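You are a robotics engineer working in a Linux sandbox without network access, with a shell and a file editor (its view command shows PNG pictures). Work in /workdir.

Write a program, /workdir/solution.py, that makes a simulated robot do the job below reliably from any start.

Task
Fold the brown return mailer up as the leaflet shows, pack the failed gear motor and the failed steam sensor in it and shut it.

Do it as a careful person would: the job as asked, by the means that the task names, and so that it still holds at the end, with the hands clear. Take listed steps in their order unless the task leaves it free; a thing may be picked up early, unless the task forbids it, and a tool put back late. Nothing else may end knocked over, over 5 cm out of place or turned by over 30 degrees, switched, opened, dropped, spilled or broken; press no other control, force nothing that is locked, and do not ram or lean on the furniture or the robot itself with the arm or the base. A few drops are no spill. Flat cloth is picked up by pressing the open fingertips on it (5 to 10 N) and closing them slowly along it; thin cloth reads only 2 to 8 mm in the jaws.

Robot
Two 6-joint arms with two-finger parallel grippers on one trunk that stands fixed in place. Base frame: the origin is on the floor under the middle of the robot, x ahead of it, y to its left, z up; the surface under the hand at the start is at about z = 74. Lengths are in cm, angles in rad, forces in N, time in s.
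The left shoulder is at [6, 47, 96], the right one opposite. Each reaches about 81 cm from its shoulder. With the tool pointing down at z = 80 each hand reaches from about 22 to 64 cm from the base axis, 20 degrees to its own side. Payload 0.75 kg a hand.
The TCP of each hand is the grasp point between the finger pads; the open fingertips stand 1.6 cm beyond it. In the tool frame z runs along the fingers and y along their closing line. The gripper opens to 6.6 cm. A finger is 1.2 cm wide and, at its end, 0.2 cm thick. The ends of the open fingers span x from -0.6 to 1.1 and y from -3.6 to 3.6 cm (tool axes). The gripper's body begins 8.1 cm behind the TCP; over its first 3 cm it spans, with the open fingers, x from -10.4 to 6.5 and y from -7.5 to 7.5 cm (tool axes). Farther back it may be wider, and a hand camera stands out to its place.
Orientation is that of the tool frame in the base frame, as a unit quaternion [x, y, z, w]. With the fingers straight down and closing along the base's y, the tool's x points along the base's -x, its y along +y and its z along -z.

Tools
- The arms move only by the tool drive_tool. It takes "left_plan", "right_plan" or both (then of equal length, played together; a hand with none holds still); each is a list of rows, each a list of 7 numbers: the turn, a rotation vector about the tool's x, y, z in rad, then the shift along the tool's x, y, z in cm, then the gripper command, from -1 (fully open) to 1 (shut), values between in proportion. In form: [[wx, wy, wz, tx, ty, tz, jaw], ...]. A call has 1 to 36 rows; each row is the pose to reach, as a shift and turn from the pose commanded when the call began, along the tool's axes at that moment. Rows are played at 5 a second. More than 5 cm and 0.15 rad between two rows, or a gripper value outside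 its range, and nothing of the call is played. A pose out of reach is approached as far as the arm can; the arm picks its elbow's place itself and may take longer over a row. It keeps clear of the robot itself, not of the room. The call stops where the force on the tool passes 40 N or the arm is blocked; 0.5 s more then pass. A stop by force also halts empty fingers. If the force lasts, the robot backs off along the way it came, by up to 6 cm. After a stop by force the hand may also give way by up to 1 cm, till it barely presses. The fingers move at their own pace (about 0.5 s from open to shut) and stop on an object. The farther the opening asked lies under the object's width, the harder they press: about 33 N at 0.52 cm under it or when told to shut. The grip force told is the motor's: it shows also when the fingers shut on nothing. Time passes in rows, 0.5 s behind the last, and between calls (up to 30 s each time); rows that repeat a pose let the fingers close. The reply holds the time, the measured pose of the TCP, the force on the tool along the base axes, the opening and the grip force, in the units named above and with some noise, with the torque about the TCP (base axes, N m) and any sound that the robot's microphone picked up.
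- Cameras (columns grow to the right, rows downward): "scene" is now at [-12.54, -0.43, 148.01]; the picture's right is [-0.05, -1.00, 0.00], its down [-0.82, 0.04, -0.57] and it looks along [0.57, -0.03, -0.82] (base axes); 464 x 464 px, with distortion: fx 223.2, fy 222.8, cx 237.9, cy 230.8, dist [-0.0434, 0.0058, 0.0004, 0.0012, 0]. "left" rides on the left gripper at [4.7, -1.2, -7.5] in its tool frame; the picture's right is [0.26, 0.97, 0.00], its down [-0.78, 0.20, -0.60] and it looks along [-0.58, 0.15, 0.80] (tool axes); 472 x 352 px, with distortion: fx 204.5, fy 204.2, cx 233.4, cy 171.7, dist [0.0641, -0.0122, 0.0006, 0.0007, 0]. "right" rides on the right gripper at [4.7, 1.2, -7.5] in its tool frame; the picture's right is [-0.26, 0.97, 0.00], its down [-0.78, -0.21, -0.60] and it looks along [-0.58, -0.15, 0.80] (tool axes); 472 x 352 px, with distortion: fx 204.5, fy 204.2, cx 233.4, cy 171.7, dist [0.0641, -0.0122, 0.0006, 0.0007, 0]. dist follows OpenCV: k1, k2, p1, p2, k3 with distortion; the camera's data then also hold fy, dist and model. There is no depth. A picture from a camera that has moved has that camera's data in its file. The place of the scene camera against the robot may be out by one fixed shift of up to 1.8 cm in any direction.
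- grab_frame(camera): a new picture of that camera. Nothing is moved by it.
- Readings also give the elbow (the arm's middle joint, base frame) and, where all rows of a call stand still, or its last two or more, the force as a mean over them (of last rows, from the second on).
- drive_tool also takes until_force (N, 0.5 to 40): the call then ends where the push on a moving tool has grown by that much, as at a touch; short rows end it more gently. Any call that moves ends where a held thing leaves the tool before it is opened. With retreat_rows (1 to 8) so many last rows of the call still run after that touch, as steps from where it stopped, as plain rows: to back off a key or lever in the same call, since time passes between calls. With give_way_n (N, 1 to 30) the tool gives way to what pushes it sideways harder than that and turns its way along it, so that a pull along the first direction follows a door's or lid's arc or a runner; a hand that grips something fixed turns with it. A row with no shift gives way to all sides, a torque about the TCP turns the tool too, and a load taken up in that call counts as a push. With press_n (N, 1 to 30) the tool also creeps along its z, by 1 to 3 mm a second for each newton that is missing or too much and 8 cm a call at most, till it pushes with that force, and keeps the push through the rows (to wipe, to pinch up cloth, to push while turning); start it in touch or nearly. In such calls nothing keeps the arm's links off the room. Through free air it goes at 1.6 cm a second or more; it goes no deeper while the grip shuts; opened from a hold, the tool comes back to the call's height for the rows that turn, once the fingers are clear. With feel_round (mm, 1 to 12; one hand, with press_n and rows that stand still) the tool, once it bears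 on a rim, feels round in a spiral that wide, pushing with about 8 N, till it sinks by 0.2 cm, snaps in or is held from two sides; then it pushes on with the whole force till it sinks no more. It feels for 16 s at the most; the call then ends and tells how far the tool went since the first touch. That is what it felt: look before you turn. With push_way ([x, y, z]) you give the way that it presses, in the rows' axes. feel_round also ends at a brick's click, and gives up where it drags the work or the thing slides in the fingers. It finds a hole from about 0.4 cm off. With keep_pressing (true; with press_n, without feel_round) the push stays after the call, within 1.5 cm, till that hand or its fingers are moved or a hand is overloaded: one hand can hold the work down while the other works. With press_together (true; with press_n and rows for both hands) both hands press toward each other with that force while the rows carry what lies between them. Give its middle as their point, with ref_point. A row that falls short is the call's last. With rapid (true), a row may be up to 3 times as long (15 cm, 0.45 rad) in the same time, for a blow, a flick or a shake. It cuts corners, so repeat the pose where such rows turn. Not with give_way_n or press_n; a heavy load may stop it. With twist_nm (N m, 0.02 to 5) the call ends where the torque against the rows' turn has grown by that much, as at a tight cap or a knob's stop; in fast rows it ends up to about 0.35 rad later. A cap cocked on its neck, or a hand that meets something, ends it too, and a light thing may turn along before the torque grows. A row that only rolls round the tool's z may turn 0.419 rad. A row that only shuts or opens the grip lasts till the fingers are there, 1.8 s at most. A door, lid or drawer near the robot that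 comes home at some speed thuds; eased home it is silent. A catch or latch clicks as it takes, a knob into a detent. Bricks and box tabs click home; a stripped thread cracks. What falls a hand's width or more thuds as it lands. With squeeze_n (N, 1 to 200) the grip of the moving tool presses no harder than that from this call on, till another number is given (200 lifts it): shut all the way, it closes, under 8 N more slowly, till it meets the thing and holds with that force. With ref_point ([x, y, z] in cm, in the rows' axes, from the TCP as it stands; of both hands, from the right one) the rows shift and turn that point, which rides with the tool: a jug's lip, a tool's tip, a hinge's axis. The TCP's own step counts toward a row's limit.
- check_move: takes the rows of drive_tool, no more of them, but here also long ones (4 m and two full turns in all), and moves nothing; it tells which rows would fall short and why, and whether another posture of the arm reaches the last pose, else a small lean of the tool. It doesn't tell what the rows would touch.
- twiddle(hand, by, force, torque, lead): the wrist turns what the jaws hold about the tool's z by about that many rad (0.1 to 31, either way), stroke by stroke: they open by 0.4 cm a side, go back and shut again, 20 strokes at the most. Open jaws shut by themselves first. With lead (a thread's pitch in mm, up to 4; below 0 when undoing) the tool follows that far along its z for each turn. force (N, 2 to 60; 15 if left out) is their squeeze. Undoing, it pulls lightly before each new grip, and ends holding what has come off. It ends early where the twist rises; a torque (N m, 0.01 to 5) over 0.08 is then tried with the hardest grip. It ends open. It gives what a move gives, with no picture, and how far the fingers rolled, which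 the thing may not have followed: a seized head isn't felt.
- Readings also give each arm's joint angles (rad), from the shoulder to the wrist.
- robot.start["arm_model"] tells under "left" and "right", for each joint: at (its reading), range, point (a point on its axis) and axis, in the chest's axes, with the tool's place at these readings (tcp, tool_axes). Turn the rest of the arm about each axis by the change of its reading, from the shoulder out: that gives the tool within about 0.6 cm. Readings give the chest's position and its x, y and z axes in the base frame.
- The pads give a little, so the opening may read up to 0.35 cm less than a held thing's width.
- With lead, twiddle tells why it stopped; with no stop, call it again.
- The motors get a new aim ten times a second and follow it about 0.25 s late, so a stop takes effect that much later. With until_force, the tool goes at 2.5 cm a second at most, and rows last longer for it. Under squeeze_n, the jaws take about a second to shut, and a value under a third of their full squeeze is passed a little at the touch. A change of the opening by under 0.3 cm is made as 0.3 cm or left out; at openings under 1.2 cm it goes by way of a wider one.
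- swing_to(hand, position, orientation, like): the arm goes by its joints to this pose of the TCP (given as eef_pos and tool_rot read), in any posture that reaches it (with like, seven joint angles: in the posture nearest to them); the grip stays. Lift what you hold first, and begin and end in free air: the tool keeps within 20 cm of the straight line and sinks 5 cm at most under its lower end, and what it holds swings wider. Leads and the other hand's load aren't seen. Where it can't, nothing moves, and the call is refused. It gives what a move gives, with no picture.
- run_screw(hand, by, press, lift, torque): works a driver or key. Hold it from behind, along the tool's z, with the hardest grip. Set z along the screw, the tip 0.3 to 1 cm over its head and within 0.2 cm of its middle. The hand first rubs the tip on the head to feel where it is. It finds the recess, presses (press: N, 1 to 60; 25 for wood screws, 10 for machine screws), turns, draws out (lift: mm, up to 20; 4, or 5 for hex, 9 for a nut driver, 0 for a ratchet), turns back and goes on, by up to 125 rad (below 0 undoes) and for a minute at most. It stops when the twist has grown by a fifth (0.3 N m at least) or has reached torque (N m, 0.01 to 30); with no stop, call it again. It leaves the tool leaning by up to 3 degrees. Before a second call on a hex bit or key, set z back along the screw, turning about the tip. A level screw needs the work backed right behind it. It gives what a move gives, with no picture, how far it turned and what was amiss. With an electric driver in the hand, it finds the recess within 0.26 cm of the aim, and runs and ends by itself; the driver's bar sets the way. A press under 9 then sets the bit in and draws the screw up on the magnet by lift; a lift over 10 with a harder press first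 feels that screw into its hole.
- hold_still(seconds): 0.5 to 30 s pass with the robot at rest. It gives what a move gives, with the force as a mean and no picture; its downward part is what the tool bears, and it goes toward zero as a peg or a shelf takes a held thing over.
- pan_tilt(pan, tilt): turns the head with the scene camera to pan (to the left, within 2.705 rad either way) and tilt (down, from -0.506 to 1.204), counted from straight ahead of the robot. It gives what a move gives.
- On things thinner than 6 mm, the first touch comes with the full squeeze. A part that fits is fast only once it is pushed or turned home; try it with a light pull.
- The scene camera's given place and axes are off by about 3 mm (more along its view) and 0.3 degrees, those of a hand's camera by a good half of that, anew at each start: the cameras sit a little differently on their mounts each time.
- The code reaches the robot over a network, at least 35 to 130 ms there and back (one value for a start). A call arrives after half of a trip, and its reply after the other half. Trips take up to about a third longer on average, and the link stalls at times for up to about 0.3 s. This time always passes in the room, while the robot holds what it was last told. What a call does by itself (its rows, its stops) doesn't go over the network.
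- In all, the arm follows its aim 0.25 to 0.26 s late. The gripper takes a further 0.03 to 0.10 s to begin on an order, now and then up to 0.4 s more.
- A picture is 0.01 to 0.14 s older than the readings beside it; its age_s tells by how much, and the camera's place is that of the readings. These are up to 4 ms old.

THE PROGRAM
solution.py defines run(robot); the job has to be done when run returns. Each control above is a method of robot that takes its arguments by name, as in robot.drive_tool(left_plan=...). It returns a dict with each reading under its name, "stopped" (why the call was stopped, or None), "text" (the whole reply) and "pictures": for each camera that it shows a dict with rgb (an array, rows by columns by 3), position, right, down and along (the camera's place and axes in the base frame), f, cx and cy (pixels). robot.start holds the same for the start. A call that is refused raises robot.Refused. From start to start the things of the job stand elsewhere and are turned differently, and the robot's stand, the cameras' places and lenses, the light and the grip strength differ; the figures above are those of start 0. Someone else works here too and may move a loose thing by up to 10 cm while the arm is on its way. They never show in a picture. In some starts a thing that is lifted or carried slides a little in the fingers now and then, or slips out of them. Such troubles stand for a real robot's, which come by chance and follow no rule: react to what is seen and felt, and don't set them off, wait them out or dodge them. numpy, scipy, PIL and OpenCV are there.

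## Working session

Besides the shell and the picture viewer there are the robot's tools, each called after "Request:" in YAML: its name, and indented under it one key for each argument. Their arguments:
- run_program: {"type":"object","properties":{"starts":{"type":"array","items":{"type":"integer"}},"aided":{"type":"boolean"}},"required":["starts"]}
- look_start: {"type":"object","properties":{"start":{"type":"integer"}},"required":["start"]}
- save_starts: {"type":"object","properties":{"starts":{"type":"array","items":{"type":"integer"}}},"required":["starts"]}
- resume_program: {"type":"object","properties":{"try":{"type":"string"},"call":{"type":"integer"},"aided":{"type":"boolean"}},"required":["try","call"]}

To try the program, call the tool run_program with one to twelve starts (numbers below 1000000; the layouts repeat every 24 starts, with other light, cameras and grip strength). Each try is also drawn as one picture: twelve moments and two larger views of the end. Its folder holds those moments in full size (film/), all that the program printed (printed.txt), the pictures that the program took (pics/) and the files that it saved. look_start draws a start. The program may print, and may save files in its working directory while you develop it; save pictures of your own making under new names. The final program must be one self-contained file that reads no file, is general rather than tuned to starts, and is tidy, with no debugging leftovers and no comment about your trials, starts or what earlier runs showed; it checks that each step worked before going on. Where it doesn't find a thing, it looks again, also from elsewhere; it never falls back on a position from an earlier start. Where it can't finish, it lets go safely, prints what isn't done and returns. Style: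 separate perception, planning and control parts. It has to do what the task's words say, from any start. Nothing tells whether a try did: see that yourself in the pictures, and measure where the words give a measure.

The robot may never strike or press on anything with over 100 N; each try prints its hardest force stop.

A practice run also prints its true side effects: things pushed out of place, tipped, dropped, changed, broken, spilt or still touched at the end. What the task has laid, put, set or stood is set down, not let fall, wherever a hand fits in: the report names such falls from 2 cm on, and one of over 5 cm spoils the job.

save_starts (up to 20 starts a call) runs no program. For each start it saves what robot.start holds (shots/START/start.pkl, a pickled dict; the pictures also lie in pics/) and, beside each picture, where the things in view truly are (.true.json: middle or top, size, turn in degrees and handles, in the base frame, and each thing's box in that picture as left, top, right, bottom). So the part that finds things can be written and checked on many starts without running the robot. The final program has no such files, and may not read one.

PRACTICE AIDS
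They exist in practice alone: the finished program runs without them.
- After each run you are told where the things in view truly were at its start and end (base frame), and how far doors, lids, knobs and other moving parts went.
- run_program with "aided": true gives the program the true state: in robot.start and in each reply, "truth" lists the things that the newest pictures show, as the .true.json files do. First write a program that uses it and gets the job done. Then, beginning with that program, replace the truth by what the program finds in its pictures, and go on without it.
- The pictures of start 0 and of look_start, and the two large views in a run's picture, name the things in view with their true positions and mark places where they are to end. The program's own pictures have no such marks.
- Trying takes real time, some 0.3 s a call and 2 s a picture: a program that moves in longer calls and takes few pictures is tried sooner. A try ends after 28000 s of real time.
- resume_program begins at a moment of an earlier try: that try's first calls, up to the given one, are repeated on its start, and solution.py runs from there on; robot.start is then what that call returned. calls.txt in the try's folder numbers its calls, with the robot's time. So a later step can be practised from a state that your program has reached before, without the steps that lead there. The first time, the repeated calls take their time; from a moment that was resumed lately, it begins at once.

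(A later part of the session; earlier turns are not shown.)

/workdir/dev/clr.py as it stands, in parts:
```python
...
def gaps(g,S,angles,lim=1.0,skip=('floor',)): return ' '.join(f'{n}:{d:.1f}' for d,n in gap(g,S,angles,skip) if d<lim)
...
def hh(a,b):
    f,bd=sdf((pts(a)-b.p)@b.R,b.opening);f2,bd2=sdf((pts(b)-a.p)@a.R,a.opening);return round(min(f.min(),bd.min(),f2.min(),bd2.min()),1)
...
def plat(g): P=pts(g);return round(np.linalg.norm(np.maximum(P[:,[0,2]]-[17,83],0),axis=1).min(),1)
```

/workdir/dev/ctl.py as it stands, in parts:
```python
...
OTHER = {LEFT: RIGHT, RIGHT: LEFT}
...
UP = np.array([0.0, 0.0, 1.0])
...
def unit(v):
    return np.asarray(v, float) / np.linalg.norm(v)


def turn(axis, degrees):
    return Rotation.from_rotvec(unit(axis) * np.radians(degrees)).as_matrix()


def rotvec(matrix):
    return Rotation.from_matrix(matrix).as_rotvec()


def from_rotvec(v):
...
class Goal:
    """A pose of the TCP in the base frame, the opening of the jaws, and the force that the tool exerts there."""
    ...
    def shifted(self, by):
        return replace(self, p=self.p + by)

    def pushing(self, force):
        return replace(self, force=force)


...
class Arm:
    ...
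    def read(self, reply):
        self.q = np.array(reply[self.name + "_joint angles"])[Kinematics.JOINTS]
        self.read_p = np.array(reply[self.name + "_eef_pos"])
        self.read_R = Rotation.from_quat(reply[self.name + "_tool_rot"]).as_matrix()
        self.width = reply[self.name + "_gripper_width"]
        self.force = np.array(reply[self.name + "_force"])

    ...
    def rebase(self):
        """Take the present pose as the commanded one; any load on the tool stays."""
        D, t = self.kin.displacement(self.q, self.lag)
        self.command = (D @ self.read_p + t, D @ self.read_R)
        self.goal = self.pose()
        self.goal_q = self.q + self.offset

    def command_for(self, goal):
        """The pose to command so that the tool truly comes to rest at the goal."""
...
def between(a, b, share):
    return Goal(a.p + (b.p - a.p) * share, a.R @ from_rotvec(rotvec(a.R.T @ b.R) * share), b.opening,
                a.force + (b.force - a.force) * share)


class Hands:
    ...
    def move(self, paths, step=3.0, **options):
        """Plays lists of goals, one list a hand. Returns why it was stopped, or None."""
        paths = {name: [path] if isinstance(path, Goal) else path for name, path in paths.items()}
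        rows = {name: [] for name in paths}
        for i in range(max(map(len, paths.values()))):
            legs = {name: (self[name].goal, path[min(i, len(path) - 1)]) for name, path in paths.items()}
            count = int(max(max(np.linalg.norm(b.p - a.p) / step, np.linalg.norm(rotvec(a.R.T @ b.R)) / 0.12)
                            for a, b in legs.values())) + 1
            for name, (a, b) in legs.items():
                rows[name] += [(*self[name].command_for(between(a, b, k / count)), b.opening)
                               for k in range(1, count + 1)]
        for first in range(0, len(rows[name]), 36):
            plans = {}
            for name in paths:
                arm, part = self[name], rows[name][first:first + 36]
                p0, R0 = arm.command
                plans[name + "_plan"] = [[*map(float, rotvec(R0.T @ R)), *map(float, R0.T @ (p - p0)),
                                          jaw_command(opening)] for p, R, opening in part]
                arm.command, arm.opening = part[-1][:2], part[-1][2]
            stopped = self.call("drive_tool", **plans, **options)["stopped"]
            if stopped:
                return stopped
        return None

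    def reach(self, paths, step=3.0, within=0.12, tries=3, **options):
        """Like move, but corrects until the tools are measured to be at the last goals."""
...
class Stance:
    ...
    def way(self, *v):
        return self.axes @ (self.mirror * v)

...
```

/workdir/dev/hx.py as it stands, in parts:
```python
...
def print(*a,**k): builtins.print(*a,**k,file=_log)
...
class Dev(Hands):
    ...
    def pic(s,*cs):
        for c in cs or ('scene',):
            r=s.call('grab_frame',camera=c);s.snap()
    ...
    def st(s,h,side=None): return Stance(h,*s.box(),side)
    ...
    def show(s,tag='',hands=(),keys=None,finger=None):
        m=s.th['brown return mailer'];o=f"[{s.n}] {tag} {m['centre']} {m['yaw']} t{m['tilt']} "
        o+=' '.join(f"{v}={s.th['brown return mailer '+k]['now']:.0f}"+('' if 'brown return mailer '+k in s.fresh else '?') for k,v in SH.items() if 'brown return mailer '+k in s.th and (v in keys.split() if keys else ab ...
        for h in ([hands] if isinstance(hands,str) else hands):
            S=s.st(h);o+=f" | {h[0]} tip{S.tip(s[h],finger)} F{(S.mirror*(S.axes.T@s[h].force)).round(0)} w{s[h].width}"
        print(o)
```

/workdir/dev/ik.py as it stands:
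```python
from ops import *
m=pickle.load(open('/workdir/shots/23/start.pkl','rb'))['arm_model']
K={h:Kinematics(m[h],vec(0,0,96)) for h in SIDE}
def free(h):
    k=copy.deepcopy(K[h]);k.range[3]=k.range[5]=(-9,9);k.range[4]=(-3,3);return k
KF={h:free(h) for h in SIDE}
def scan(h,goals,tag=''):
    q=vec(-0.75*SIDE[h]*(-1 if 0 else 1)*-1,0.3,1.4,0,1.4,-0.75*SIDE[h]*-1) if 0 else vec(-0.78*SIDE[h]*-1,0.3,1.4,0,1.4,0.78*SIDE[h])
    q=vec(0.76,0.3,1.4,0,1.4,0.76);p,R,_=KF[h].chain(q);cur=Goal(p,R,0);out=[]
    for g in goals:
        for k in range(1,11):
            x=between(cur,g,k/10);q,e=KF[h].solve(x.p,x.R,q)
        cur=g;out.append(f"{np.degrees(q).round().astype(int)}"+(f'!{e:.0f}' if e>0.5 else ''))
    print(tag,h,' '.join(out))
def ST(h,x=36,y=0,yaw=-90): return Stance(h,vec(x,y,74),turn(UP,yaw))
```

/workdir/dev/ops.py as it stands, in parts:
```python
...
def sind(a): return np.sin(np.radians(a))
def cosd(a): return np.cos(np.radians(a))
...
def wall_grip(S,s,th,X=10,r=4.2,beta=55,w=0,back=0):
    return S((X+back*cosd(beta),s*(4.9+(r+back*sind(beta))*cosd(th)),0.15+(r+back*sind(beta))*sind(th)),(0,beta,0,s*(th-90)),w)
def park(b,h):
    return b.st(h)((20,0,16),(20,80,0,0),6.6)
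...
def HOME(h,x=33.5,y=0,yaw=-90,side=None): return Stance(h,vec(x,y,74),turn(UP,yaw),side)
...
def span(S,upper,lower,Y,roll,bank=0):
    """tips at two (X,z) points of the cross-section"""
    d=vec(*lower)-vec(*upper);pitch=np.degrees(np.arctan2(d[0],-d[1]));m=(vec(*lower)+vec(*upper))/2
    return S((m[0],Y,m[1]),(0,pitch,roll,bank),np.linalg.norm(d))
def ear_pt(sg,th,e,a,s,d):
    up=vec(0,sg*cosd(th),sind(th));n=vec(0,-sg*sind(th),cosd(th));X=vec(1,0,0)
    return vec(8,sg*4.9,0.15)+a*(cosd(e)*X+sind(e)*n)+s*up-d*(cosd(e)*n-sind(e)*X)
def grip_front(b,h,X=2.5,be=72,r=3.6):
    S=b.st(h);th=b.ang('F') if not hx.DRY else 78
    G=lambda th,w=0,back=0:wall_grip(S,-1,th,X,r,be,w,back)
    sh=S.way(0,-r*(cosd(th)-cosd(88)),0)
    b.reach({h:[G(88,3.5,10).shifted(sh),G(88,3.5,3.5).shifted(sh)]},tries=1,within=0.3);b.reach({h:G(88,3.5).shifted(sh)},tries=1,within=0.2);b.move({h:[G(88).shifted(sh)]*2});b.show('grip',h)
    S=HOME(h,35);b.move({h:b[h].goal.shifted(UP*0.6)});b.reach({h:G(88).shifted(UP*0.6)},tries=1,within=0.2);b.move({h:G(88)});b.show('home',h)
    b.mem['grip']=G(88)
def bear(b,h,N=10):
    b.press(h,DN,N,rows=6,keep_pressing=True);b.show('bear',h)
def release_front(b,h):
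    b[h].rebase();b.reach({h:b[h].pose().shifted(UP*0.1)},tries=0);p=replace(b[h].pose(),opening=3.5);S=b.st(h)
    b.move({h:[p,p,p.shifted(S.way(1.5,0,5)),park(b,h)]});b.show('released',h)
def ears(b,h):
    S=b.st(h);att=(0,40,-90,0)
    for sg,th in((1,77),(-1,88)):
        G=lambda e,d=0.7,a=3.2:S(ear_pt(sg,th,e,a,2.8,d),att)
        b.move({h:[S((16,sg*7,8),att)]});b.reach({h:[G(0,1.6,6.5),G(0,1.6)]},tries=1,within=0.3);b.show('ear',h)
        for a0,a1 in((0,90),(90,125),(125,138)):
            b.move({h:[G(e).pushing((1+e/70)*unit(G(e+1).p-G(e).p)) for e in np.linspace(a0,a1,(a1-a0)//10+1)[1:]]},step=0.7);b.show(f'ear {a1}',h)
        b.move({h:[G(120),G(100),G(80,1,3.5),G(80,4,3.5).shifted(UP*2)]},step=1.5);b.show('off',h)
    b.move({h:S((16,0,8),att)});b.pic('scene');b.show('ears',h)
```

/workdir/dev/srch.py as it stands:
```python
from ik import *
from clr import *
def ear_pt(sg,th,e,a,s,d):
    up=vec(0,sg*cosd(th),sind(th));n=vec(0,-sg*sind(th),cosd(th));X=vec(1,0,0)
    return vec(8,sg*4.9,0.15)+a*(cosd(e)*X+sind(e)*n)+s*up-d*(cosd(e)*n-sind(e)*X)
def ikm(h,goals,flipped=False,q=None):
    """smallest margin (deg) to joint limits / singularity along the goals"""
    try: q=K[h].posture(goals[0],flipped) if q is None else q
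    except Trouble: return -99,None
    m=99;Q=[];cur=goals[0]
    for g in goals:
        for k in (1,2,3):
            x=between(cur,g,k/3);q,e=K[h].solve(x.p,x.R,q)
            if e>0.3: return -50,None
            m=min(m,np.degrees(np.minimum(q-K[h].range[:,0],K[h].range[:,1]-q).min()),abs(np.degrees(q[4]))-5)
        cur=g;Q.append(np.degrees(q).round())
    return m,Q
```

```bash
cd /workdir; cat >> dev/ops.py <<'E'
def ear(b,h,sg,e0=0):
    S=b.st(h);att=(0,40,-90,0)
    th=(lambda e:88) if sg<0 else (lambda e:np.interp(e,(90,150),(77,64)))
    G=lambda e,d=0.7,a=3.2:S(ear_pt(sg,th(e),e,a,2.2,d),att)
    b.move({h:G(e0,1.6,3.2).shifted(S.way(5,0,3))});b.reach({h:G(e0,1.6)},tries=1,within=0.3);b.show('ear',h)
    for a0,a1 in((e0,120),(120,145 if sg>0 else 138)):
        b.move({h:[G(e).pushing((1+e/70)*unit(G(e+1).p-G(e).p)) for e in np.linspace(a0,a1,(a1-a0)//10+1)[1:]]},step=0.7);b.show(f'ear {a1}',h)
    b.move({h:[G(120),G(100),G(80,1,3.5),G(80,4,3.5).shifted(UP*2)]},step=1.5);b.show('off',h)
def side_wall(b,h):
    o=OTHER[h];S=b.st(h);Y=-1;att=(0,40,-90,0);G=lambda x,z:S((x,Y,z),att)
    b.move({h:G(23,5)});b[o].rebase();g=b.mem['grip'];b.reach({o:g.shifted(UP*2)},tries=1);b.show('lifted',o)
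    b.reach({h:G(21.5,1.0)},tries=1);b.move({h:[G(21,0.6),G(19.1,0.6)]},step=0.5);b.show('under',h);b.pic('scene',h)
    b.move({h:G(18.8,1.5),o:g},step=0.5);b.show('down',h);bear(b,o)
    for a in(25,45,65,85):
        b.move({h:G(8.33+10.4*cosd(a+2),0.15+10.4*sind(a+2))},step=1);b.show(f'up {a}',h)
    b.pic('scene')
    for u,l,bank in[((6.3,9.8),(10.5,4.8),0),((4.3,8.2),(8.6,3.1),0),((3.7,6.2),(8.5,3),0),((3.9,4.6),(8.5,3),5),((4.7,3.2),(8.5,2.8),10),((6.1,2.3),(8.5,2.2),10)]:
        b.move({h:span(S,u,l,Y,-90,bank)},step=0.7);b.show(f'roll {u}',h,finger=(-1,0,0))
    b.pic('scene');g=span(S,(7.5,2.2),(8.5,2.2),Y,-90,10)
    b.move({h:[replace(g,opening=1.5)]*2});b.show('near',h)
    b.move({h:[replace(g,opening=0)]*3});b.show('click',h)
    b.move({h:[replace(g,opening=3)]*3});b.show('open',h)
    b.move({h:[replace(g,opening=3).shifted(UP*7),park(b,h)]});b.pic('scene');b.show('free',h)
E
cat > solution.py <<'E'
import sys; sys.path.insert(0,'/workdir/dev')
from ops import *
def run(robot):
    b=Dev(robot,23)
    ear(b,R_,1,60);side_wall(b,R_)
E
tail -2 runs/046_start23/calls.txt; ls tmp/snaps | grep '^23_20[56]'
```

```text
129 205.8 s drive_tool
130 205.9 s grab_frame
23_205.80.pkl
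```

```bash
cd /workdir; python dev/dry.py 23 205.8 | grep -v '^\['
```

```text
snap (205.8, (np.float64(29.91), np.float64(2.91), np.float64(79.01)), (np.float64(35.61), np.float64(-17.31), np.float64(83.33))) (205.8, (29.91, 2.91, 79.01), (35.61, -17.31, 83.33)) 130
   CHECK call 152 right ['hands1'] [34.72 -7.06 80.16] [ 0.78  0.53  1.87  1.01  0.5  -0.01]
   CHECK call 153 right ['hands1'] [34.6  -7.01 79.85] [0.82 0.53 1.84 0.77 0.48 0.24]
   CHECK call 153 right ['hands0'] [34.2  -7.1  78.96] [0.89 0.56 1.76 0.31 0.54 0.69]
   CHECK call 154 right ['hands1'] [34.13 -7.18 78.68] [0.92 0.58 1.72 0.14 0.59 0.86]
   CHECK call 155 right ['hands1'] [33.98 -7.6  77.77] [ 0.99  0.63  1.63 -0.13  0.75  1.13]
   CHECK call 157 right ['hands1'] [33.93 -8.55 77.36] [ 1.    0.65  1.61 -0.17  0.82  1.17]
   CHECK call 158 right ['hands1'] [33.93 -8.55 77.36] [ 1.    0.65  1.61 -0.17  0.82  1.17]
   CHECK call 159 right ['hands1'] [33.93 -8.55 77.36] [ 1.    0.65  1.61 -0.17  0.82  1.17]
   CHECK call 160 right ['hands1'] [34.06 -8.2  80.73] [ 1.    0.58  1.6  -0.16  0.88  1.15]
   CHECK call 160 right ['hands0'] [34.01 -8.21 83.07] [ 1.    0.54  1.59 -0.15  0.93  1.14]
   CHECK call 160 right ['hands1'] [ 34.05 -10.81  86.21] [ 0.95  0.41  1.69 -0.11  0.93  0.85]
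time 240.00000000000006
```

Request:
resume_program:
  try: "046_start23"
  call: 130
  aided: true

```text
start 23: the program ran to its end; ended at 243 s after 32 calls; force stops 1, the hardest at 40 N; side effects: wr box front is still touched; wr box right inner is still touched; picture: runs/048_start23/film.png
truly, at the start (base frame, cm): brown return mailer middle [35.1, -1.9, 74.1], turned -82.0 degrees; failed gear motor middle [39.5, 29.3, 74.9], turned -104.0 degrees; brown return mailer inside top [35.5, -1.9, 74.3], turned -82.0 degrees; failed steam sensor middle [30.6, -28.9, 74.9], turned -89.0 degrees; brown return mailer right inner wall middle [37.6, -19.4, 74.1], turned to -0.0 degrees (shut 90.0, open 0.0); brown return mailer right wall top middle [37.2, -16.2, 74.1], turned to -0.0 degrees (shut 90.0, open 0.0); brown return mailer right outer wall middle [36.7, -13.0, 74.1], turned to -0.0 degrees (shut 90.0, open 0.0); brown return mailer right front ear middle [29.0, -13.0, 74.1], turned to -0.0 degrees (shut 90.0, open 0.0); brown return mailer right back ear middle [44.1, -10.8, 74.1], turned to 0.0 degrees (shut 90.0, open 0.0); brown return mailer left inner wall middle [32.6, 15.5, 74.1], turned to -0.0 degrees (shut 90.0, open 0.0); brown return mailer left wall top middle [33.0, 12.4, 74.1], turned to -0.0 degrees (shut 90.0, open 0.0); brown return mailer left outer wall middle [33.5, 9.2, 74.1], turned to -0.0 degrees (shut 90.0, open 0.0); brown return mailer left front ear middle [26.1, 7.0, 74.1], turned to -0.0 degrees (shut 90.0, open 0.0); brown return mailer left back ear middle [41.2, 9.2, 74.1], turned to 0.0 degrees (shut 90.0, open 0.0); brown return mailer right lid wing middle [51.7, -8.9, 74.1], turned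 to 0.0 degrees (shut 90.0, open 0.0); brown return mailer front wall middle [27.4, -3.0, 74.1], turned to 0.0 degrees (shut 90.0, open 0.0)
truly, at the end (base frame, cm): brown return mailer middle [34.4, -1.1, 74.5], turned -93.0 degrees; failed gear motor middle [39.5, 29.3, 74.9], turned -104.0 degrees; brown return mailer inside top [34.8, -1.1, 74.6], turned -93.0 degrees; failed steam sensor middle [30.6, -28.9, 74.9], turned -89.0 degrees; brown return mailer right inner wall middle [34.2, -13.2, 83.0], turned to 11.3 degrees (shut 90.0, open 0.0); brown return mailer right wall top middle [34.1, -12.4, 80.0], turned to 4.5 degrees (shut 90.0, open 0.0); brown return mailer front wall middle [29.4, -0.8, 77.5], turned to 84.4 degrees (shut 90.0, open 0.0); brown return mailer right front ear middle [31.1, -9.1, 77.7], turned to 83.6 degrees (shut 90.0, open 0.0); brown return mailer right outer wall middle [34.1, -10.9, 77.1], turned to 59.5 degrees (shut 90.0, open 0.0); brown return mailer left front ear middle [31.9, 7.5, 77.4], turned to 79.3 degrees (shut 90.0, open 0.0); brown return mailer right back ear middle [38.5, -9.9, 77.8], turned to 72.5 degrees (shut 90.0, open 0.0); brown return mailer left outer wall middle [35.0, 10.1, 74.3], turned to 1.0 degrees (shut 90.0, open 0.0); brown return mailer right lid wing middle [44.0, -10.7, 83.7], turned to 0.2 degrees (shut 90.0, open 0.0); brown return mailer left back ear middle [39.4, 7.7, 77.5], turned to 64.2 degrees (shut 90.0, open 0.0); brown return mailer back wall middle [40.7, -1.3, 76.8], turned to 63.2 degrees (shut 90.0, open 0.0); brown return mailer left wall top middle [35.1, 13.4, 74.3], turned to -0.0 degrees (shut 90.0, open 0.0)
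truly, parts that move: brown return mailer right inner wall turns from 90 (shut) to 0 (open) degrees: -0 at the start, -0 to 22.5 on the way, 11.3 at the end; brown return mailer right wall top turns from 90 (shut) to 0 (open) degrees: -0 at the start, -6.2 to 21.7 on the way, 4.5 at the end; brown return mailer right outer wall turns from 90 (shut) to 0 (open) degrees: -0 at the start, -0 to 90.3 on the way, 59.5 at the end; brown return mailer right front ear turns from 90 (shut) to 0 (open) degrees: -0 at the start, -1.2 to 160 on the way, 83.6 at the end; brown return mailer right back ear turns from 90 (shut) to 0 (open) degrees: 0 at the start, 0 to 141.4 on the way, 72.5 at the end; brown return mailer left inner wall turns from 90 (shut) to 0 (open) degrees: -0 at the start, -0 to -0 on the way, -0 at the end; brown return mailer left wall top turns from 90 (shut) to 0 (open) degrees: -0 at the start, -0 to -0 on the way, -0 at the end; brown return mailer left outer wall turns from 90 (shut) to 0 (open) degrees: -0 at the start, -0 to 1 on the way, 1 at the end
```

```bash
/workdir/dev/lg
```

```text
/workdir/runs/048_start23
snap (205.9, (29.91, 2.91, 79.0), (35.6, -17.32, 83.34)) (205.8, (29.91, 2.91, 79.01), (35.61, -17.31, 83.33)) 130
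[132] ear [35.1, 0.1, 74.1] -90.0 t0 F=88 B=65 lfe=80 rfe=81 lbe=64 rbe=65 | r tip[11.05  3.38  2.56] F[ 2. -4.  3.] w0.0
[133] ear 120 [35.1, 0.1, 74.1] -90.0 t0 F=88 B=65 lfe=80 rfe=81 lbe=64 rbe=116 | r tip[6.74 2.82 3.29] F[ 4. -5.  2.] w0.0
[134] ear 145 [35.1, 0.1, 74.1] -90.0 t0 F=88 B=62 lfe=80 rfe=81 lbe=64 rbe=141 | r tip[5.78 3.99 3.07] F[ 5. -5.  4.] w0.0
[135] off [35.1, 0.1, 74.1] -90.0 t0 F=88 B=62 lfe=80 rfe=81 lbe=64 rbe=71 | r tip[12.59  2.63  4.58] F[-4.  5. -5.] w0.0
[138] lifted [34.8, 0.3, 75.2] -90.0 t12 F=76 B=62 lfe=80 rfe=81 lbe=64 rbe=71 ro=1 | l tip[ 2.22 -4.93  5.76] F[-7.  4. -4.] w0.18
[141] under [35.2, 0.6, 75.2] -90.0 t12 F=76 B=62 lfe=80 rfe=81 lbe=64 rbe=71 ro=1 | r tip[20.28 -0.5   0.52] F[ 6. -4.  4.] w0.0
[144] down [35.3, 0.8, 74.3] -90.0 t1 F=87 B=62 lfe=80 rfe=81 lbe=64 rbe=71 ro=6 rt=5 ri=5 | r tip[20.13 -0.62  1.4 ] F[ 3.  4. -6.] w0.0
[145] bear [35.3, 0.7, 74.1] -90.0 t0 F=89 B=62 lfe=80 rfe=81 lbe=64 rbe=71 ro=5 rt=5 ri=5 | l tip[ 2.3  -4.92  3.75] F[ 7. -3. 12.] w0.18
[146] up 25 [35.3, 0.7, 74.2] -90.0 t1 F=89 B=62 lfe=80 rfe=81 lbe=64 rbe=71 ro=15 rt=12 ri=12 | r tip[18.77 -0.82  4.72] F[ 2.  4. -6.] w0.0
[147] up 45 [35.3, 0.5, 74.2] -90.0 t0 F=88 B=63 lfe=80 rfe=81 lbe=64 rbe=71 ro=26 rt=20 ri=20 | r tip[16.11 -0.89  7.64] F[ 2. -0. -5.] w0.0
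[148] up 65 [35.3, 0.5, 74.1] -90.0 t0 F=88 B=63 lfe=80 rfe=83 lbe=64 rbe=71 ro=46 rt=22 ri=17 | r tip[13.1  -0.94  9.63] F[ 3.  0. -3.] w0.0
[149] up 85 [35.3, 0.5, 74.1] -90.0 t0 F=88 B=63 lfe=80 rfe=87 lbe=64 rbe=79 ro=71 rt=18 ri=14 | r tip[ 9.51 -1.14 10.29] F[ 5. -5.  2.] w0.0
[151] roll (6.3, 9.8) [35.3, 0.5, 74.1] -90.0 t0 F=88 B=63 lfe=80 rfe=86 lbe=64 rbe=74 ro=62 rt=7 ri=6 | r tip[ 6.93 -0.84 10.14] F[11. -8. 16.] w6.44
[152] roll (4.3, 8.2) [35.3, 0.5, 74.1] -90.0 t0 F=88 B=62 lfe=80 rfe=87 lbe=64 rbe=77 ro=67 rt=7 ri=6 | r tip[ 5.29 -0.81  7.79] F[ 7. -4.  3.] w6.55
[153] roll (3.7, 6.2) [35.3, 0.5, 74.2] -90.0 t0 F=88 B=62 lfe=80 rfe=87 lbe=64 rbe=78 ro=70 rt=8 ri=6 | r tip[ 4.53 -0.86  5.86] F[ 4. -4.  1.] w5.77
[154] roll (3.9, 4.6) [35.3, 0.5, 74.2] -90.0 t0 F=88 B=62 lfe=80 rfe=87 lbe=64 rbe=79 ro=71 rt=14 ri=12 | r tip[ 4.72 -0.71  4.43] F[ 7. -4.  4.] w4.88
[155] roll (4.7, 3.2) [35.3, 0.5, 74.3] -90.0 t2 F=90 B=62 lfe=80 rfe=88 lbe=64 rbe=81 ro=75 rt=17 ri=18 | r tip[ 5.47 -0.3   3.63] F[ 7. -3. 11.] w3.96
  !! 156 ['right hand out of reach, approached as far as the arm can: row 1 (row 1: the arm would meet the other arm; short by 0.4 cm and 0.017 rad)']
[156] roll (6.1, 2.3) [35.3, 0.5, 74.3] -90.0 t1 F=89 B=62 lfe=80 rfe=88 lbe=64 rbe=83 ro=78 rt=4 ri=22 | r tip[ 6.62 -0.1   3.65] F[10. -5. 18.] w2.55
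  !! 158 ['right hand out of reach, approached as far as the arm can: row 1 (row 1: the arm would meet the other arm; short by 2.0 cm and 0.105 rad)']
[158] near [35.3, 0.5, 74.2] -90.0 t0 F=88 B=62 lfe=80 rfe=89 lbe=64 rbe=88 ro=87 rt=-2 ri=11 | r tip[7.78 0.19 3.79] F[ 8. -3. 18.] w1.55
  !! 159 ['right hand out of reach, approached as far as the arm can: row 1 (row 1: the arm would meet the other arm; short by 2.3 cm and 0.105 rad)']
[159] click [35.3, 0.6, 74.1] -90.0 t0 F=88 B=62 lfe=80 rfe=90 lbe=64 rbe=90 ro=90 rt=-6 ri=5 | r tip[8.14 0.26 3.75] F[15. -6. 22.] w0.52
  !! 160 ['right hand out of reach, approached as far as the arm can: row 1 (row 1: the arm would meet the other arm; short by 2.4 cm and 0.087 rad)']
[160] open [35.3, 0.6, 74.2] -90.0 t1 F=89 B=62 lfe=80 rfe=88 lbe=64 rbe=82 ro=76 rt=9 ri=20 | r tip[7.8  0.15 3.48] F[ 7. -1. 12.] w3.11
  !! 161 ['stopped in row 7 (right hand): the force on the tool passed its limit at 40 N (the readings are from after the stop) (hand on the other arm); the commanded pose is now the measured one']
[162] free [34.4, -1.1, 74.5] -93.0 t2 F=84 B=63 lfe=79 rfe=84 lbe=64 rbe=72 ro=60 rt=4 ri=11 | r tip[10.08 -1.03  7.15] F[ 8. -2. -2.] w6.59
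```

```bash
cd /workdir; python - <<'E'
s=open('dev/ctl.py').read()
s=s.replace("""    return Goal(a.p + (b.p - a.p) * share, a.R @ from_rotvec(rotvec(a.R.T @ b.R) * share), b.opening,
                a.force + (b.force - a.force) * share)""","""    return Goal(a.p + (b.p - a.p) * share, a.R @ from_rotvec(rotvec(a.R.T @ b.R) * share),
                a.opening + (b.opening - a.opening) * share, a.force + (b.force - a.force) * share)""")
s=s.replace("""                rows[name] += [(*self[name].command_for(between(a, b, k / count)), b.opening)
                               for k in range(1, count + 1)]""","""                goals = [between(a, b, k / count) for k in range(1, count + 1)]
                rows[name] += [(*self[name].command_for(goal), goal.opening) for goal in goals]""")
open('dev/ctl.py','w').write(s)
s=open('dev/ops.py').read()
a=s.index('def side_wall')
s=s[:a]+'''def side_wall(b,h):
    o=OTHER[h];S=b.st(h);Y=-1;att=(0,40,-90,0);G=lambda x,z,y=Y:S((x,y,z),att)
    b.move({h:G(23,5)});b[o].rebase();g=b.mem['grip'];b.reach({o:g.shifted(UP*3)},tries=1);b.show('lifted',o)
    b.reach({h:G(21.5,1.0)},tries=1);b.move({h:[G(21,0.6),G(19.0,0.6)]},step=0.5);b.show('under',h);b.pic('scene',h)
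    b.move({h:G(18.7,1.5),o:g},step=0.5);b.show('down',h);bear(b,o)
    for x,z in((17.4,4.5),(15,7.3),(11.8,9.0),(8.3,9.3)):
        b.move({h:G(x,z)},step=1);b.show(f'up {x}',h)
    b.pic('scene');f=S.way(-2,0,0)
    for u,l in[((6.3,9.0),(10.3,4.3)),((4.4,8.0),(8.5,3.1)),((3.8,6.2),(8.5,3)),((3.9,4.6),(8.5,3)),((4.7,3.2),(8.5,2.8)),((6.1,2.3),(8.5,2.2))]:
        b.move({h:span(S,u,l,Y,-90).pushing(f)},step=0.5);b.show(f'roll {u}',h,finger=(-1,0,0))
    b.pic('scene');g=span(S,(7.5,2.2),(8.5,2.2),Y,-90)
    b.move({h:[replace(g,opening=1.5)]*2});b.show('near',h)
    b.move({h:[replace(g,opening=0)]*3});b.show('click',h)
    b.move({h:[replace(g,opening=3)]*3});b.show('open',h)
    b.move({h:[replace(g,opening=3).shifted(S.way(0.5,0,5)),replace(g,opening=3).shifted(S.way(8,0,8)),park(b,h)]});b.pic('scene');b.show('free',h)
'''
open('dev/ops.py','w').write(s)
E
cat > tmp/t.py <<'E'
import sys; sys.path.insert(0,'/workdir/dev')
from srch import *
h=R_;S=HOME(h,35);T=HOME(L,35)
for X,be in((2.5,72),(4,65),(5,65),(6,65),(6,72),(6,60)):
    H=wall_grip(T,-1,88,X,3.6,be)
    print(X,be,ikm(L,[H]),gaps(H,T,{'front':88,'back':77,'left front ear':80}),gaps(H,T,{'front':88,'back':77,'left front ear':90,'left outer':90,'left top':90,'left inner':90}),[hh(H,span(S,u,l,-1,-90)) for u,l in[((3.8,6.2),(8.5,3)),((3.9,4.6),(8.5,3)),((4.7,3.2),(8.5,2.8)),((6.1,2.3),(8.5,2.2))]])
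E
python tmp/t.py
```

```text
2.5 72 (np.float64(28.97891073103851), [array([ 58.,  34.,  97.,  14.,  34., -42.])]) front/f:-0.1 front/f:-0.1 [np.float64(1.4), np.float64(0.0), np.float64(1.1), np.float64(0.9)]
4 65 (np.float64(20.046504189646274), [array([ 55.,  30., 106.,  30.,  25., -60.])]) front/f:-0.1 left front ear/f:0.4 front/f:-0.1 left top/f:0.0 left inner/f:0.0 left front ear/f:0.4 left outer/f:0.5 [np.float64(4.5), np.float64(2.2), np.float64(2.5), np.float64(3.6)]
5 65 (np.float64(19.439151019057817), [array([ 55.,  29., 108.,  32.,  24., -63.])]) left front ear/f:-0.2 front/f:-0.1 left inner/f:-0.7 left top/f:-0.7 left front ear/f:-0.3 left outer/f:-0.2 front/f:-0.1 [np.float64(5.4), np.float64(3.1), np.float64(3.0), np.float64(4.0)]
6 65 (np.float64(18.896254025716605), [array([ 54.,  28., 110.,  33.,  24., -65.])]) left front ear/f:-0.6 front/f:-0.1 left top/f:-0.7 left inner/f:-0.6 left outer/f:-0.6 left front ear/f:-0.5 front/f:-0.1 [np.float64(6.4), np.float64(4.0), np.float64(3.4), np.float64(4.4)]
6 72 (np.float64(25.78202138408045), [array([ 56.,  30., 105.,  17.,  31., -48.])]) left front ear/f:-0.5 front/f:-0.1 left top/f:-0.7 left inner/f:-0.6 left front ear/f:-0.5 left outer/f:-0.5 front/f:-0.1 [np.float64(4.4), np.float64(2.1), np.float64(2.2), np.float64(3.2)]
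6 60 (np.float64(16.046370390369958), [array([ 52.,  28., 113.,  52.,  21., -84.])]) left front ear/f:-0.6 front/f:-0.1 left top/f:-0.7 left inner/f:-0.7 left outer/f:-0.6 left front ear/f:-0.6 front/f:-0.1 [np.float64(6.5), np.float64(5.4), np.float64(4.3), np.float64(5.3)]
```

```bash
cd /workdir; cat > tmp/t.py <<'E'
import sys; sys.path.insert(0,'/workdir/dev')
from srch import *
h=R_;S=HOME(h,35);T=HOME(L,35)
for X,be,r,roll in((2,50,4,0),(2,45,4,0),(1,40,4,0),(3,55,4,0),(3,72,3.6,180),(3.5,80,3.6,180),(2.5,65,3.6,180)):
    H=wall_grip(T,-1,88,X,r,be);H=replace(H,R=H.R@turn(UP,roll))
    print(X,be,roll,ikm(L,[H]),gaps(H,T,{'front':88,'back':77,'left front ear':80}),'|',gaps(H,T,{'front':88,'back':77,'left front ear':90,'left outer':90,'left top':90,'left inner':90}),[float(hh(H,span(S,u,l,-1,-90))) for u,l in[((3.8,6.2),(8.5,3)),((3.9,4.6),(8.5,3)),((4.7,3.2),(8.5,2.8)),((6.1,2.3),(8.5,2.2))]],plat(H))
E
python tmp/t.py
```

```text
2 50 0 (np.float64(16.525225914568345), [array([  53.,   31.,  111.,   83.,   22., -113.])]) front/f:-0.1 left front ear/f:0.6 | front/f:-0.1 left top/f:0.3 left inner/f:0.3 left outer/f:0.6 left front ear/f:0.6 [4.0, 3.8, 4.0, 3.9] 5.1
2 45 0 (np.float64(20.104754837810567), [array([  52.,   32.,  114.,  100.,   25., -131.])]) front/f:-0.1 left front ear/f:0.1 | left inner/f:-0.2 left top/f:-0.2 front/f:-0.1 left outer/f:0.0 left front ear/f:0.1 [4.1, 3.8, 4.0, 4.4] 5.1
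1 40 0 (np.float64(24.536972147344635), [array([  51.,   34.,  114.,  111.,   30., -143.])]) front/f:-0.1 left front ear/f:0.0 | left top/f:-0.4 left inner/f:-0.4 front/f:-0.1 left front ear/f:-0.0 left outer/f:-0.0 [3.6, 3.3, 3.2, 3.7] 5.1
3 55 0 (np.float64(15.61121023109622), [array([ 54.,  30., 110.,  64.,  21., -95.])]) front/f:-0.1 left front ear/f:0.5 | front/f:-0.1 left top/f:0.2 left inner/f:0.2 left front ear/f:0.5 left outer/f:0.6 [4.5, 4.2, 3.9, 4.3] 5.1
3 72 180 (np.float64(28.3936798079622), [array([ 58.,  33.,  98.,  14.,  33., 137.])]) front/f:-0.1 | front/f:-0.1 [4.3, 1.7, -0.1, -0.1] 5.6
3.5 80 180 (np.float64(28.82025043542721), [array([ 60.,  35.,  92.,   5.,  43., 146.])]) front/f:-0.1 | front/f:-0.1 [3.6, 0.8, -0.1, -0.1] 5.9
2.5 65 180 (np.float64(20.971772575150574), [array([ 57.,  32., 103.,  28.,  26., 123.])]) front/f:-0.1 | front/f:-0.1 [4.0, 2.2, 0.3, 0.3] 5.3
```

```bash
cd /workdir; sed -i 's/def grip_front(b,h,X=2.5,be=72,r=3.6)/def grip_front(b,h,X=2.2,be=53,r=3.9)/' dev/ops.py; cat > solution.py <<'E'
import sys; sys.path.insert(0,'/workdir/dev')
from ops import *
def run(robot):
    b=Dev(robot,23)
    b.move({R_:b.st(R_)((20,0,8),(0,40,-90,0))});release_front(b,L);grip_front(b,L);side_wall(b,R_)
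E
grep '^135 ' runs/048_start23/calls.txt;  python dev/dry.py 23 $(grep '^135 ' runs/048_start23/calls.txt | cut -d' ' -f2) | grep -v '^\['
```

```text
135 213.6 s drive_tool
snap (213.6, (np.float64(29.92), np.float64(2.88), np.float64(79.0)), (np.float64(38.44), np.float64(-14.07), np.float64(80.02))) (213.6, (29.92, 2.88, 79.0), (38.44, -14.07, 80.02)) 135
   CHECK call 168 right ['hands1'] [34.41 -8.7  83.54] [0.92 0.58 1.49 0.03 1.07 0.96]
time 251.49999999999997
```

Request:
resume_program:
  try: "048_start23"
  call: 135
  aided: true

```text
start 23: the program ran to its end; ended at 259 s after 36 calls; force stops 0; side effects: wr box front is still touched; picture: runs/049_start23/film.png
truly, at the start (base frame, cm): brown return mailer middle [35.1, -1.9, 74.1], turned -82.0 degrees; failed gear motor middle [39.5, 29.3, 74.9], turned -104.0 degrees; brown return mailer inside top [35.5, -1.9, 74.3], turned -82.0 degrees; failed steam sensor middle [30.6, -28.9, 74.9], turned -89.0 degrees; brown return mailer right inner wall middle [37.6, -19.4, 74.1], turned to -0.0 degrees (shut 90.0, open 0.0); brown return mailer right wall top middle [37.2, -16.2, 74.1], turned to -0.0 degrees (shut 90.0, open 0.0); brown return mailer right outer wall middle [36.7, -13.0, 74.1], turned to -0.0 degrees (shut 90.0, open 0.0); brown return mailer right front ear middle [29.0, -13.0, 74.1], turned to -0.0 degrees (shut 90.0, open 0.0); brown return mailer right back ear middle [44.1, -10.8, 74.1], turned to 0.0 degrees (shut 90.0, open 0.0); brown return mailer left inner wall middle [32.6, 15.5, 74.1], turned to -0.0 degrees (shut 90.0, open 0.0); brown return mailer left wall top middle [33.0, 12.4, 74.1], turned to -0.0 degrees (shut 90.0, open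 0.0); brown return mailer left outer wall middle [33.5, 9.2, 74.1], turned to -0.0 degrees (shut 90.0, open 0.0); brown return mailer left front ear middle [26.1, 7.0, 74.1], turned to -0.0 degrees (shut 90.0, open 0.0); brown return mailer left back ear middle [41.2, 9.2, 74.1], turned to 0.0 degrees (shut 90.0, open 0.0); brown return mailer right lid wing middle [51.7, -8.9, 74.1], turned to 0.0 degrees (shut 90.0, open 0.0); brown return mailer front wall middle [27.4, -3.0, 74.1], turned to 0.0 degrees (shut 90.0, open 0.0)
truly, at the end (base frame, cm): brown return mailer middle [35.3, 0.0, 74.1], turned -91.0 degrees; failed gear motor middle [39.5, 29.3, 74.9], turned -104.0 degrees; brown return mailer inside top [35.7, 0.0, 74.3], turned -91.0 degrees; failed steam sensor middle [30.6, -28.9, 74.9], turned -89.0 degrees; brown return mailer front wall middle [30.3, 0.0, 77.0], turned to 87.6 degrees (shut 90.0, open 0.0); brown return mailer left front ear middle [32.4, 8.4, 77.0], turned to 79.5 degrees (shut 90.0, open 0.0); brown return mailer left outer wall middle [35.4, 11.2, 74.2], turned to 0.6 degrees (shut 90.0, open 0.0); brown return mailer left back ear middle [39.8, 8.9, 77.5], turned to 64.2 degrees (shut 90.0, open 0.0); brown return mailer right front ear middle [32.3, -8.2, 77.0], turned to 84.0 degrees (shut 90.0, open 0.0); brown return mailer back wall middle [41.5, -0.1, 76.8], turned to 63.9 degrees (shut 90.0, open 0.0); brown return mailer left wall top middle [35.4, 14.5, 74.2], turned to -0.0 degrees (shut 90.0, open 0.0); brown return mailer right inner wall middle [35.2, -9.6, 80.7], turned to 59.7 degrees (shut 90.0, open 0.0); brown return mailer right outer wall middle [35.2, -10.2, 76.4], turned to 50.3 degrees (shut 90.0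, open 0.0); brown return mailer right wall top middle [35.2, -12.0, 79.0], turned to 41.1 degrees (shut 90.0, open 0.0); brown return mailer right back ear middle [39.5, -8.7, 77.5], turned to 71.4 degrees (shut 90.0, open 0.0); brown return mailer lid middle [44.8, -0.1, 83.6], turned to -0.3 degrees (shut 90.0, open 0.0)
truly, parts that move: brown return mailer right inner wall turns from 90 (shut) to 0 (open) degrees: -0 at the start, -0 to 111 on the way, 59.7 at the end; brown return mailer right wall top turns from 90 (shut) to 0 (open) degrees: -0 at the start, -0 to 75.8 on the way, 41.1 at the end; brown return mailer right outer wall turns from 90 (shut) to 0 (open) degrees: -0 at the start, -0 to 90.4 on the way, 50.3 at the end; brown return mailer right front ear turns from 90 (shut) to 0 (open) degrees: -0 at the start, -0 to 90.1 on the way, 84 at the end; brown return mailer right back ear turns from 90 (shut) to 0 (open) degrees: 0 at the start, 0 to 141.4 on the way, 71.4 at the end; brown return mailer left inner wall turns from 90 (shut) to 0 (open) degrees: -0 at the start, -0 to -0 on the way, -0 at the end; brown return mailer left wall top turns from 90 (shut) to 0 (open) degrees: -0 at the start, -0 to -0 on the way, -0 at the end; brown return mailer left outer wall turns from 90 (shut) to 0 (open) degrees: -0 at the start, -0 to 0.8 on the way, 0.6 at the end
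```

```bash
/workdir/dev/lg
```

```text
/workdir/runs/049_start23
snap (213.6, (29.92, 2.88, 79.0), (38.45, -14.06, 80.01)) (213.6, (29.92, 2.88, 79.0), (38.44, -14.07, 80.02)) 135
[138] released [35.1, 0.1, 74.1] -90.0 t0 F=88? B=62? lfe=80 rfe=81 lbe=64 rbe=71 | l tip[19.77 -0.24 15.5 ] F[-5.  4. -2.] w6.55
[141] grip [35.3, 0.1, 74.2] -90.0 t1 F=86 B=62 lfe=80 rfe=81 lbe=64 rbe=71 | l tip[ 2.2  -5.11  4.12] F[ 5. -3.  2.] w0.22
[145] home [34.8, 0.2, 74.2] -90.0 t0 F=88 B=63 lfe=80 rfe=81 lbe=64 rbe=71 | l tip[ 2.19 -5.    4.08] F[ 3. -1.  4.] w0.22
[148] lifted [34.7, -0.1, 75.7] -91.0 t17 F=70 B=63 lfe=80 rfe=81 lbe=64 rbe=71 | l tip[ 2.21 -4.9   6.96] F[-6.  4. -4.] w0.22
[150] under [35.0, 0.4, 75.6] -90.0 t17 F=71 B=63 lfe=80 rfe=81 lbe=64 rbe=71 | r tip[20.05 -0.36  0.38] F[ 8. -2.  3.] w0.0
[153] down [35.2, 0.5, 74.2] -91.0 t0 F=88 B=64 lfe=80 rfe=81 lbe=64 rbe=71 ro=5 rt=8 ri=7 | r tip[19.71 -0.22  1.29] F[ 3.  4. -6.] w0.0
[154] bear [35.2, 0.4, 74.2] -91.0 t0 F=89 B=64 lfe=80 rfe=81 lbe=64 rbe=71 ro=3 rt=10 ri=9 | l tip[ 2.15 -4.92  4.02] F[10. -4. 12.] w0.22
[155] up 17.4 [35.2, 0.4, 74.2] -91.0 t0 F=89 B=64 lfe=80 rfe=81 lbe=64 rbe=71 ro=10 rt=19 ri=15 | r tip[18.32 -0.64  4.1 ] F[ 3. -1. -5.] w0.0
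[156] up 15 [35.2, 0.3, 74.2] -91.0 t0 F=89 B=64 lfe=80 rfe=81 lbe=64 rbe=71 ro=24 rt=31 ri=14 | r tip[15.65 -0.74  7.02] F[ 3. -1. -3.] w0.0
[157] up 11.8 [35.2, 0.3, 74.1] -91.0 t0 F=88 B=64 lfe=80 rfe=84 lbe=64 rbe=71 ro=49 rt=34 ri=10 | r tip[12.25 -0.99  8.71] F[ 1. -0. -4.] w0.0
[158] up 8.3 [35.2, 0.3, 74.1] -91.0 t0 F=88 B=64 lfe=80 rfe=88 lbe=64 rbe=82 ro=76 rt=30 ri=8 | r tip[ 8.68 -1.21  8.91] F[ 4. -5.  2.] w0.0
[160] roll (6.3, 9.0) [35.2, 0.3, 74.1] -91.0 t0 F=88 B=64 lfe=80 rfe=89 lbe=64 rbe=88 ro=87 rt=36 ri=11 | r tip[ 6.21 -1.33  9.04] F[ 3. -4.  5.] w6.22
[161] roll (4.4, 8.0) [35.2, 0.3, 74.1] -91.0 t0 F=88 B=64 lfe=80 rfe=90 lbe=64 rbe=90 ro=90 rt=57 ri=12 | r tip[ 4.56 -1.33  7.69] F[ 5. -3.  4.] w6.18
[162] roll (3.8, 6.2) [35.2, 0.2, 74.1] -91.0 t0 F=88 B=64 lfe=80 rfe=90 lbe=64 rbe=90 ro=90 rt=76 ri=18 | r tip[ 3.74 -1.4   6.  ] F[ 3. -2.  1.] w5.62
[163] roll (3.9, 4.6) [35.3, 0.2, 74.1] -90.0 t0 F=88 B=64 lfe=80 rfe=90 lbe=64 rbe=90 ro=90 rt=76 ri=40 | r tip[ 3.89 -1.44  4.52] F[ 6. -5.  4.] w4.77
[164] roll (4.7, 3.2) [35.3, 0.3, 74.1] -90.0 t0 F=88 B=64 lfe=80 rfe=90 lbe=64 rbe=90 ro=90 rt=75 ri=62 | r tip[ 4.68 -1.36  3.22] F[ 7. -3.  4.] w3.81
[165] roll (6.1, 2.3) [35.3, 0.3, 74.1] -90.0 t0 F=88 B=64 lfe=80 rfe=90 lbe=64 rbe=90 ro=90 rt=74 ri=86 | r tip[ 6.05 -1.4   2.23] F[ 7. -4.  3.] w2.41
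[167] near [35.3, 0.2, 74.1] -90.0 t0 F=88 B=64 lfe=80 rfe=89 lbe=64 rbe=89 ro=90 rt=70 ri=107 | r tip[ 8.06 -1.37  2.04] F[ 3. -3.  2.] w1.55
[168] click [35.3, 0.1, 74.1] -90.0 t0 F=88 B=64 lfe=80 rfe=90 lbe=64 rbe=90 ro=90 rt=69 ri=111 | r tip[ 7.94 -1.42  2.07] F[ 4. -4.  3.] w0.81
[169] open [35.3, 0.1, 74.1] -90.0 t0 F=88 B=64 lfe=80 rfe=89 lbe=64 rbe=89 ro=89 rt=66 ri=100 | r tip[ 7.94 -1.42  2.04] F[ 2. -2.  3.] w3.03
[171] free [35.3, 0.0, 74.1] -91.0 t0 F=88 B=64 lfe=80 rfe=84 lbe=64 rbe=71 ro=50 rt=41 ri=60 | r tip[20.04  0.27 15.72] F[-5.  6. -2.] w6.59
```

```bash
cd /workdir; python - <<'E'
s=open('dev/ops.py').read()
a=s.index('def side_wall')
s=s[:a]+'''def straighten(b,h):
    S=b.st(h);att=(0,40,-90,0);G=lambda x,y,z:S((x,y,z),att)
    b.move({h:[G(18,10,9),G(12,10.5,5.5),G(7,10.3,4.2)]});b.show('behind',h)
    b.move({h:G(7,6.0,4.6).pushing(S.way(0,-3,0))},step=0.7);b.show('pushed',h)
    b.move({h:[G(7,8.5,4.4)]},step=0.5);b.move({h:[G(12,10,7),G(18,6,9)]});b.show('straight',h)
def raise_side(b,h):
    o=OTHER[h];S=b.st(h);Y=-1;att=(0,40,-90,0);G=lambda x,z,y=Y:S((x,y,z),att)
    b.move({h:G(23,5)});b[o].rebase();g=b.mem['grip'];b.reach({o:g.shifted(UP*3)},tries=1);b.show('lifted',o)
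    b.reach({h:G(21.5,1.0)},tries=1);b.move({h:[G(21,0.6),G(19.0,0.6)]},step=0.5);b.show('under',h);b.pic('scene',h)
    b.move({h:G(18.7,1.5),o:g},step=0.5);b.show('down',h);bear(b,o)
    for x,z in((17.4,4.5),(15,7.3),(11.8,9.0),(8.3,9.3)):
        b.move({h:G(x,z)},step=1);b.show(f'up {x}',h)
def roll(b,h,first=0):
    S=b.st(h);Y=-1;f=S.way(-2,0,0)
    for u,l,bank in[((6.3,9.0),(10.3,4.3),0),((4.4,8.0),(8.5,3.1),0),((3.8,6.2),(8.5,3),0),((3.9,4.6),(8.5,3),4),((4.7,3.2),(8.5,2.8),8),((6.1,2.3),(8.5,2.2),8)][first:]:
        b.move({h:span(S,u,l,Y,-90,bank).pushing(f)},step=0.5);b.show(f'roll {u}',h,finger=(-1,0,0))
    b.pic('scene');g=span(S,(7.3,1.9),(8.5,1.9),Y,-90,8)
    b.move({h:[replace(g,opening=1.6).pushing(DN*3)]*2});b.show('near',h)
    b.move({h:[replace(g,opening=0).pushing(DN*3)]*3});b.show('click',h)
    b.move({h:[replace(g,opening=0).pushing(DN*15)]*3});b.show('down',h)
    b.move({h:[replace(g,opening=0)]*2+[replace(g,opening=3)]*3});b.show('open',h)
    b.move({h:[replace(g,opening=3).shifted(S.way(0.5,0,5)),replace(g,opening=3).shifted(S.way(8,0,8)),park(b,h)]});b.pic('scene');b.show('free',h)
'''
open('dev/ops.py','w').write(s)
E
cat > solution.py <<'E'
import sys; sys.path.insert(0,'/workdir/dev')
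from ops import *
def run(robot):
    b=Dev(robot,23);h=R_;S=b.st(h)
    b.move({h:S((16,0,10),(0,40,-90,0))},step=1.5);b.show('off',h)
    straighten(b,h)
    b.move({h:[span(S,(14,9.5),(18,4.8),-1,-90),span(S,(10,9.3),(14,4.6),-1,-90)]});b.show('on',h)
    roll(b,h)
E
python dev/dry.py 23 $(grep '^158 ' runs/049_start23/calls.txt | cut -d' ' -f2) | grep -v '^\['
```

```text
snap (241.5, (np.float64(29.79), np.float64(3.5), np.float64(78.92)), (np.float64(34.51), np.float64(-9.88), np.float64(84.33))) (241.5, (29.79, 3.5, 78.92), (34.51, -9.88, 84.33)) 159
time 268.20000000000005
```

Request:
resume_program:
  try: "049_start23"
  call: 158
  aided: true

```text
start 23: the program ran to its end; ended at 273 s after 19 calls; force stops 1, the hardest at 44 N; side effects: wr box front is still touched; picture: runs/050_start23/film.png
truly, at the start (base frame, cm): brown return mailer middle [35.1, -1.9, 74.1], turned -82.0 degrees; failed gear motor middle [39.5, 29.3, 74.9], turned -104.0 degrees; brown return mailer inside top [35.5, -1.9, 74.3], turned -82.0 degrees; failed steam sensor middle [30.6, -28.9, 74.9], turned -89.0 degrees; brown return mailer right inner wall middle [37.6, -19.4, 74.1], turned to -0.0 degrees (shut 90.0, open 0.0); brown return mailer right wall top middle [37.2, -16.2, 74.1], turned to -0.0 degrees (shut 90.0, open 0.0); brown return mailer right outer wall middle [36.7, -13.0, 74.1], turned to -0.0 degrees (shut 90.0, open 0.0); brown return mailer right front ear middle [29.0, -13.0, 74.1], turned to -0.0 degrees (shut 90.0, open 0.0); brown return mailer right back ear middle [44.1, -10.8, 74.1], turned to 0.0 degrees (shut 90.0, open 0.0); brown return mailer left inner wall middle [32.6, 15.5, 74.1], turned to -0.0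 degrees (shut 90.0, open 0.0); brown return mailer left wall top middle [33.0, 12.4, 74.1], turned to -0.0 degrees (shut 90.0, open 0.0); brown return mailer left outer wall middle [33.5, 9.2, 74.1], turned to -0.0 degrees (shut 90.0, open 0.0); brown return mailer left front ear middle [26.1, 7.0, 74.1], turned to -0.0 degrees (shut 90.0, open 0.0); brown return mailer left back ear middle [41.2, 9.2, 74.1], turned to 0.0 degrees (shut 90.0, open 0.0); brown return mailer right lid wing middle [51.7, -8.9, 74.1], turned to 0.0 degrees (shut 90.0, open 0.0); brown return mailer front wall middle [27.4, -3.0, 74.1], turned to 0.0 degrees (shut 90.0, open 0.0)
truly, at the end (base frame, cm): brown return mailer middle [35.9, 0.4, 74.2], turned -88.0 degrees; failed gear motor middle [39.5, 29.3, 74.9], turned -104.0 degrees; brown return mailer inside top [36.3, 0.4, 74.3], turned -88.0 degrees; failed steam sensor middle [30.6, -28.9, 74.9], turned -89.0 degrees; brown return mailer front wall middle [30.9, 0.2, 77.0], turned to 87.7 degrees (shut 90.0, open 0.0); brown return mailer left front ear middle [32.6, 8.7, 77.0], turned to 79.4 degrees (shut 90.0, open 0.0); brown return mailer left outer wall middle [35.4, 11.6, 74.2], turned to 0.8 degrees (shut 90.0, open 0.0); brown return mailer left back ear middle [39.7, 9.5, 77.4], turned to 64.2 degrees (shut 90.0, open 0.0); brown return mailer right inner wall middle [36.5, -13.5, 81.5], turned to 6.7 degrees (shut 90.0, open 0.0); brown return mailer back wall middle [41.9, 0.7, 76.8], turned to 67.1 degrees (shut 90.0, open 0.0); brown return mailer right front ear middle [33.3, -7.9, 77.0], turned to 83.7 degrees (shut 90.0, open 0.0); brown return mailer left wall top middle [35.3, 14.9, 74.2], turned to -0.0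 degrees (shut 90.0, open 0.0); brown return mailer right outer wall middle [36.3, -9.9, 76.3], turned to 48.1 degrees (shut 90.0, open 0.0); brown return mailer right wall top middle [36.4, -12.0, 78.8], turned to 6.8 degrees (shut 90.0, open 0.0); brown return mailer right back ear middle [40.4, -8.1, 77.5], turned to 71.4 degrees (shut 90.0, open 0.0); brown return mailer lid middle [44.9, 0.8, 83.8], turned to -0.5 degrees (shut 90.0, open 0.0)
truly, parts that move: brown return mailer right inner wall turns from 90 (shut) to 0 (open) degrees: -0 at the start, -1.3 to 18.9 on the way, 6.7 at the end; brown return mailer right wall top turns from 90 (shut) to 0 (open) degrees: -0 at the start, -7.4 to 33.6 on the way, 6.8 at the end; brown return mailer right outer wall turns from 90 (shut) to 0 (open) degrees: -0 at the start, -0 to 90.4 on the way, 48.1 at the end; brown return mailer right front ear turns from 90 (shut) to 0 (open) degrees: -0 at the start, -0 to 89.8 on the way, 83.7 at the end; brown return mailer right back ear turns from 90 (shut) to 0 (open) degrees: 0 at the start, 0 to 89.9 on the way, 71.4 at the end; brown return mailer left inner wall turns from 90 (shut) to 0 (open) degrees: -0 at the start, -0 to -0 on the way, -0 at the end; brown return mailer left wall top turns from 90 (shut) to 0 (open) degrees: -0 at the start, -0 to -0 on the way, -0 at the end; brown return mailer left outer wall turns from 90 (shut) to 0 (open) degrees: -0 at the start, -0 to 1.1 on the way, 0.8 at the end
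```

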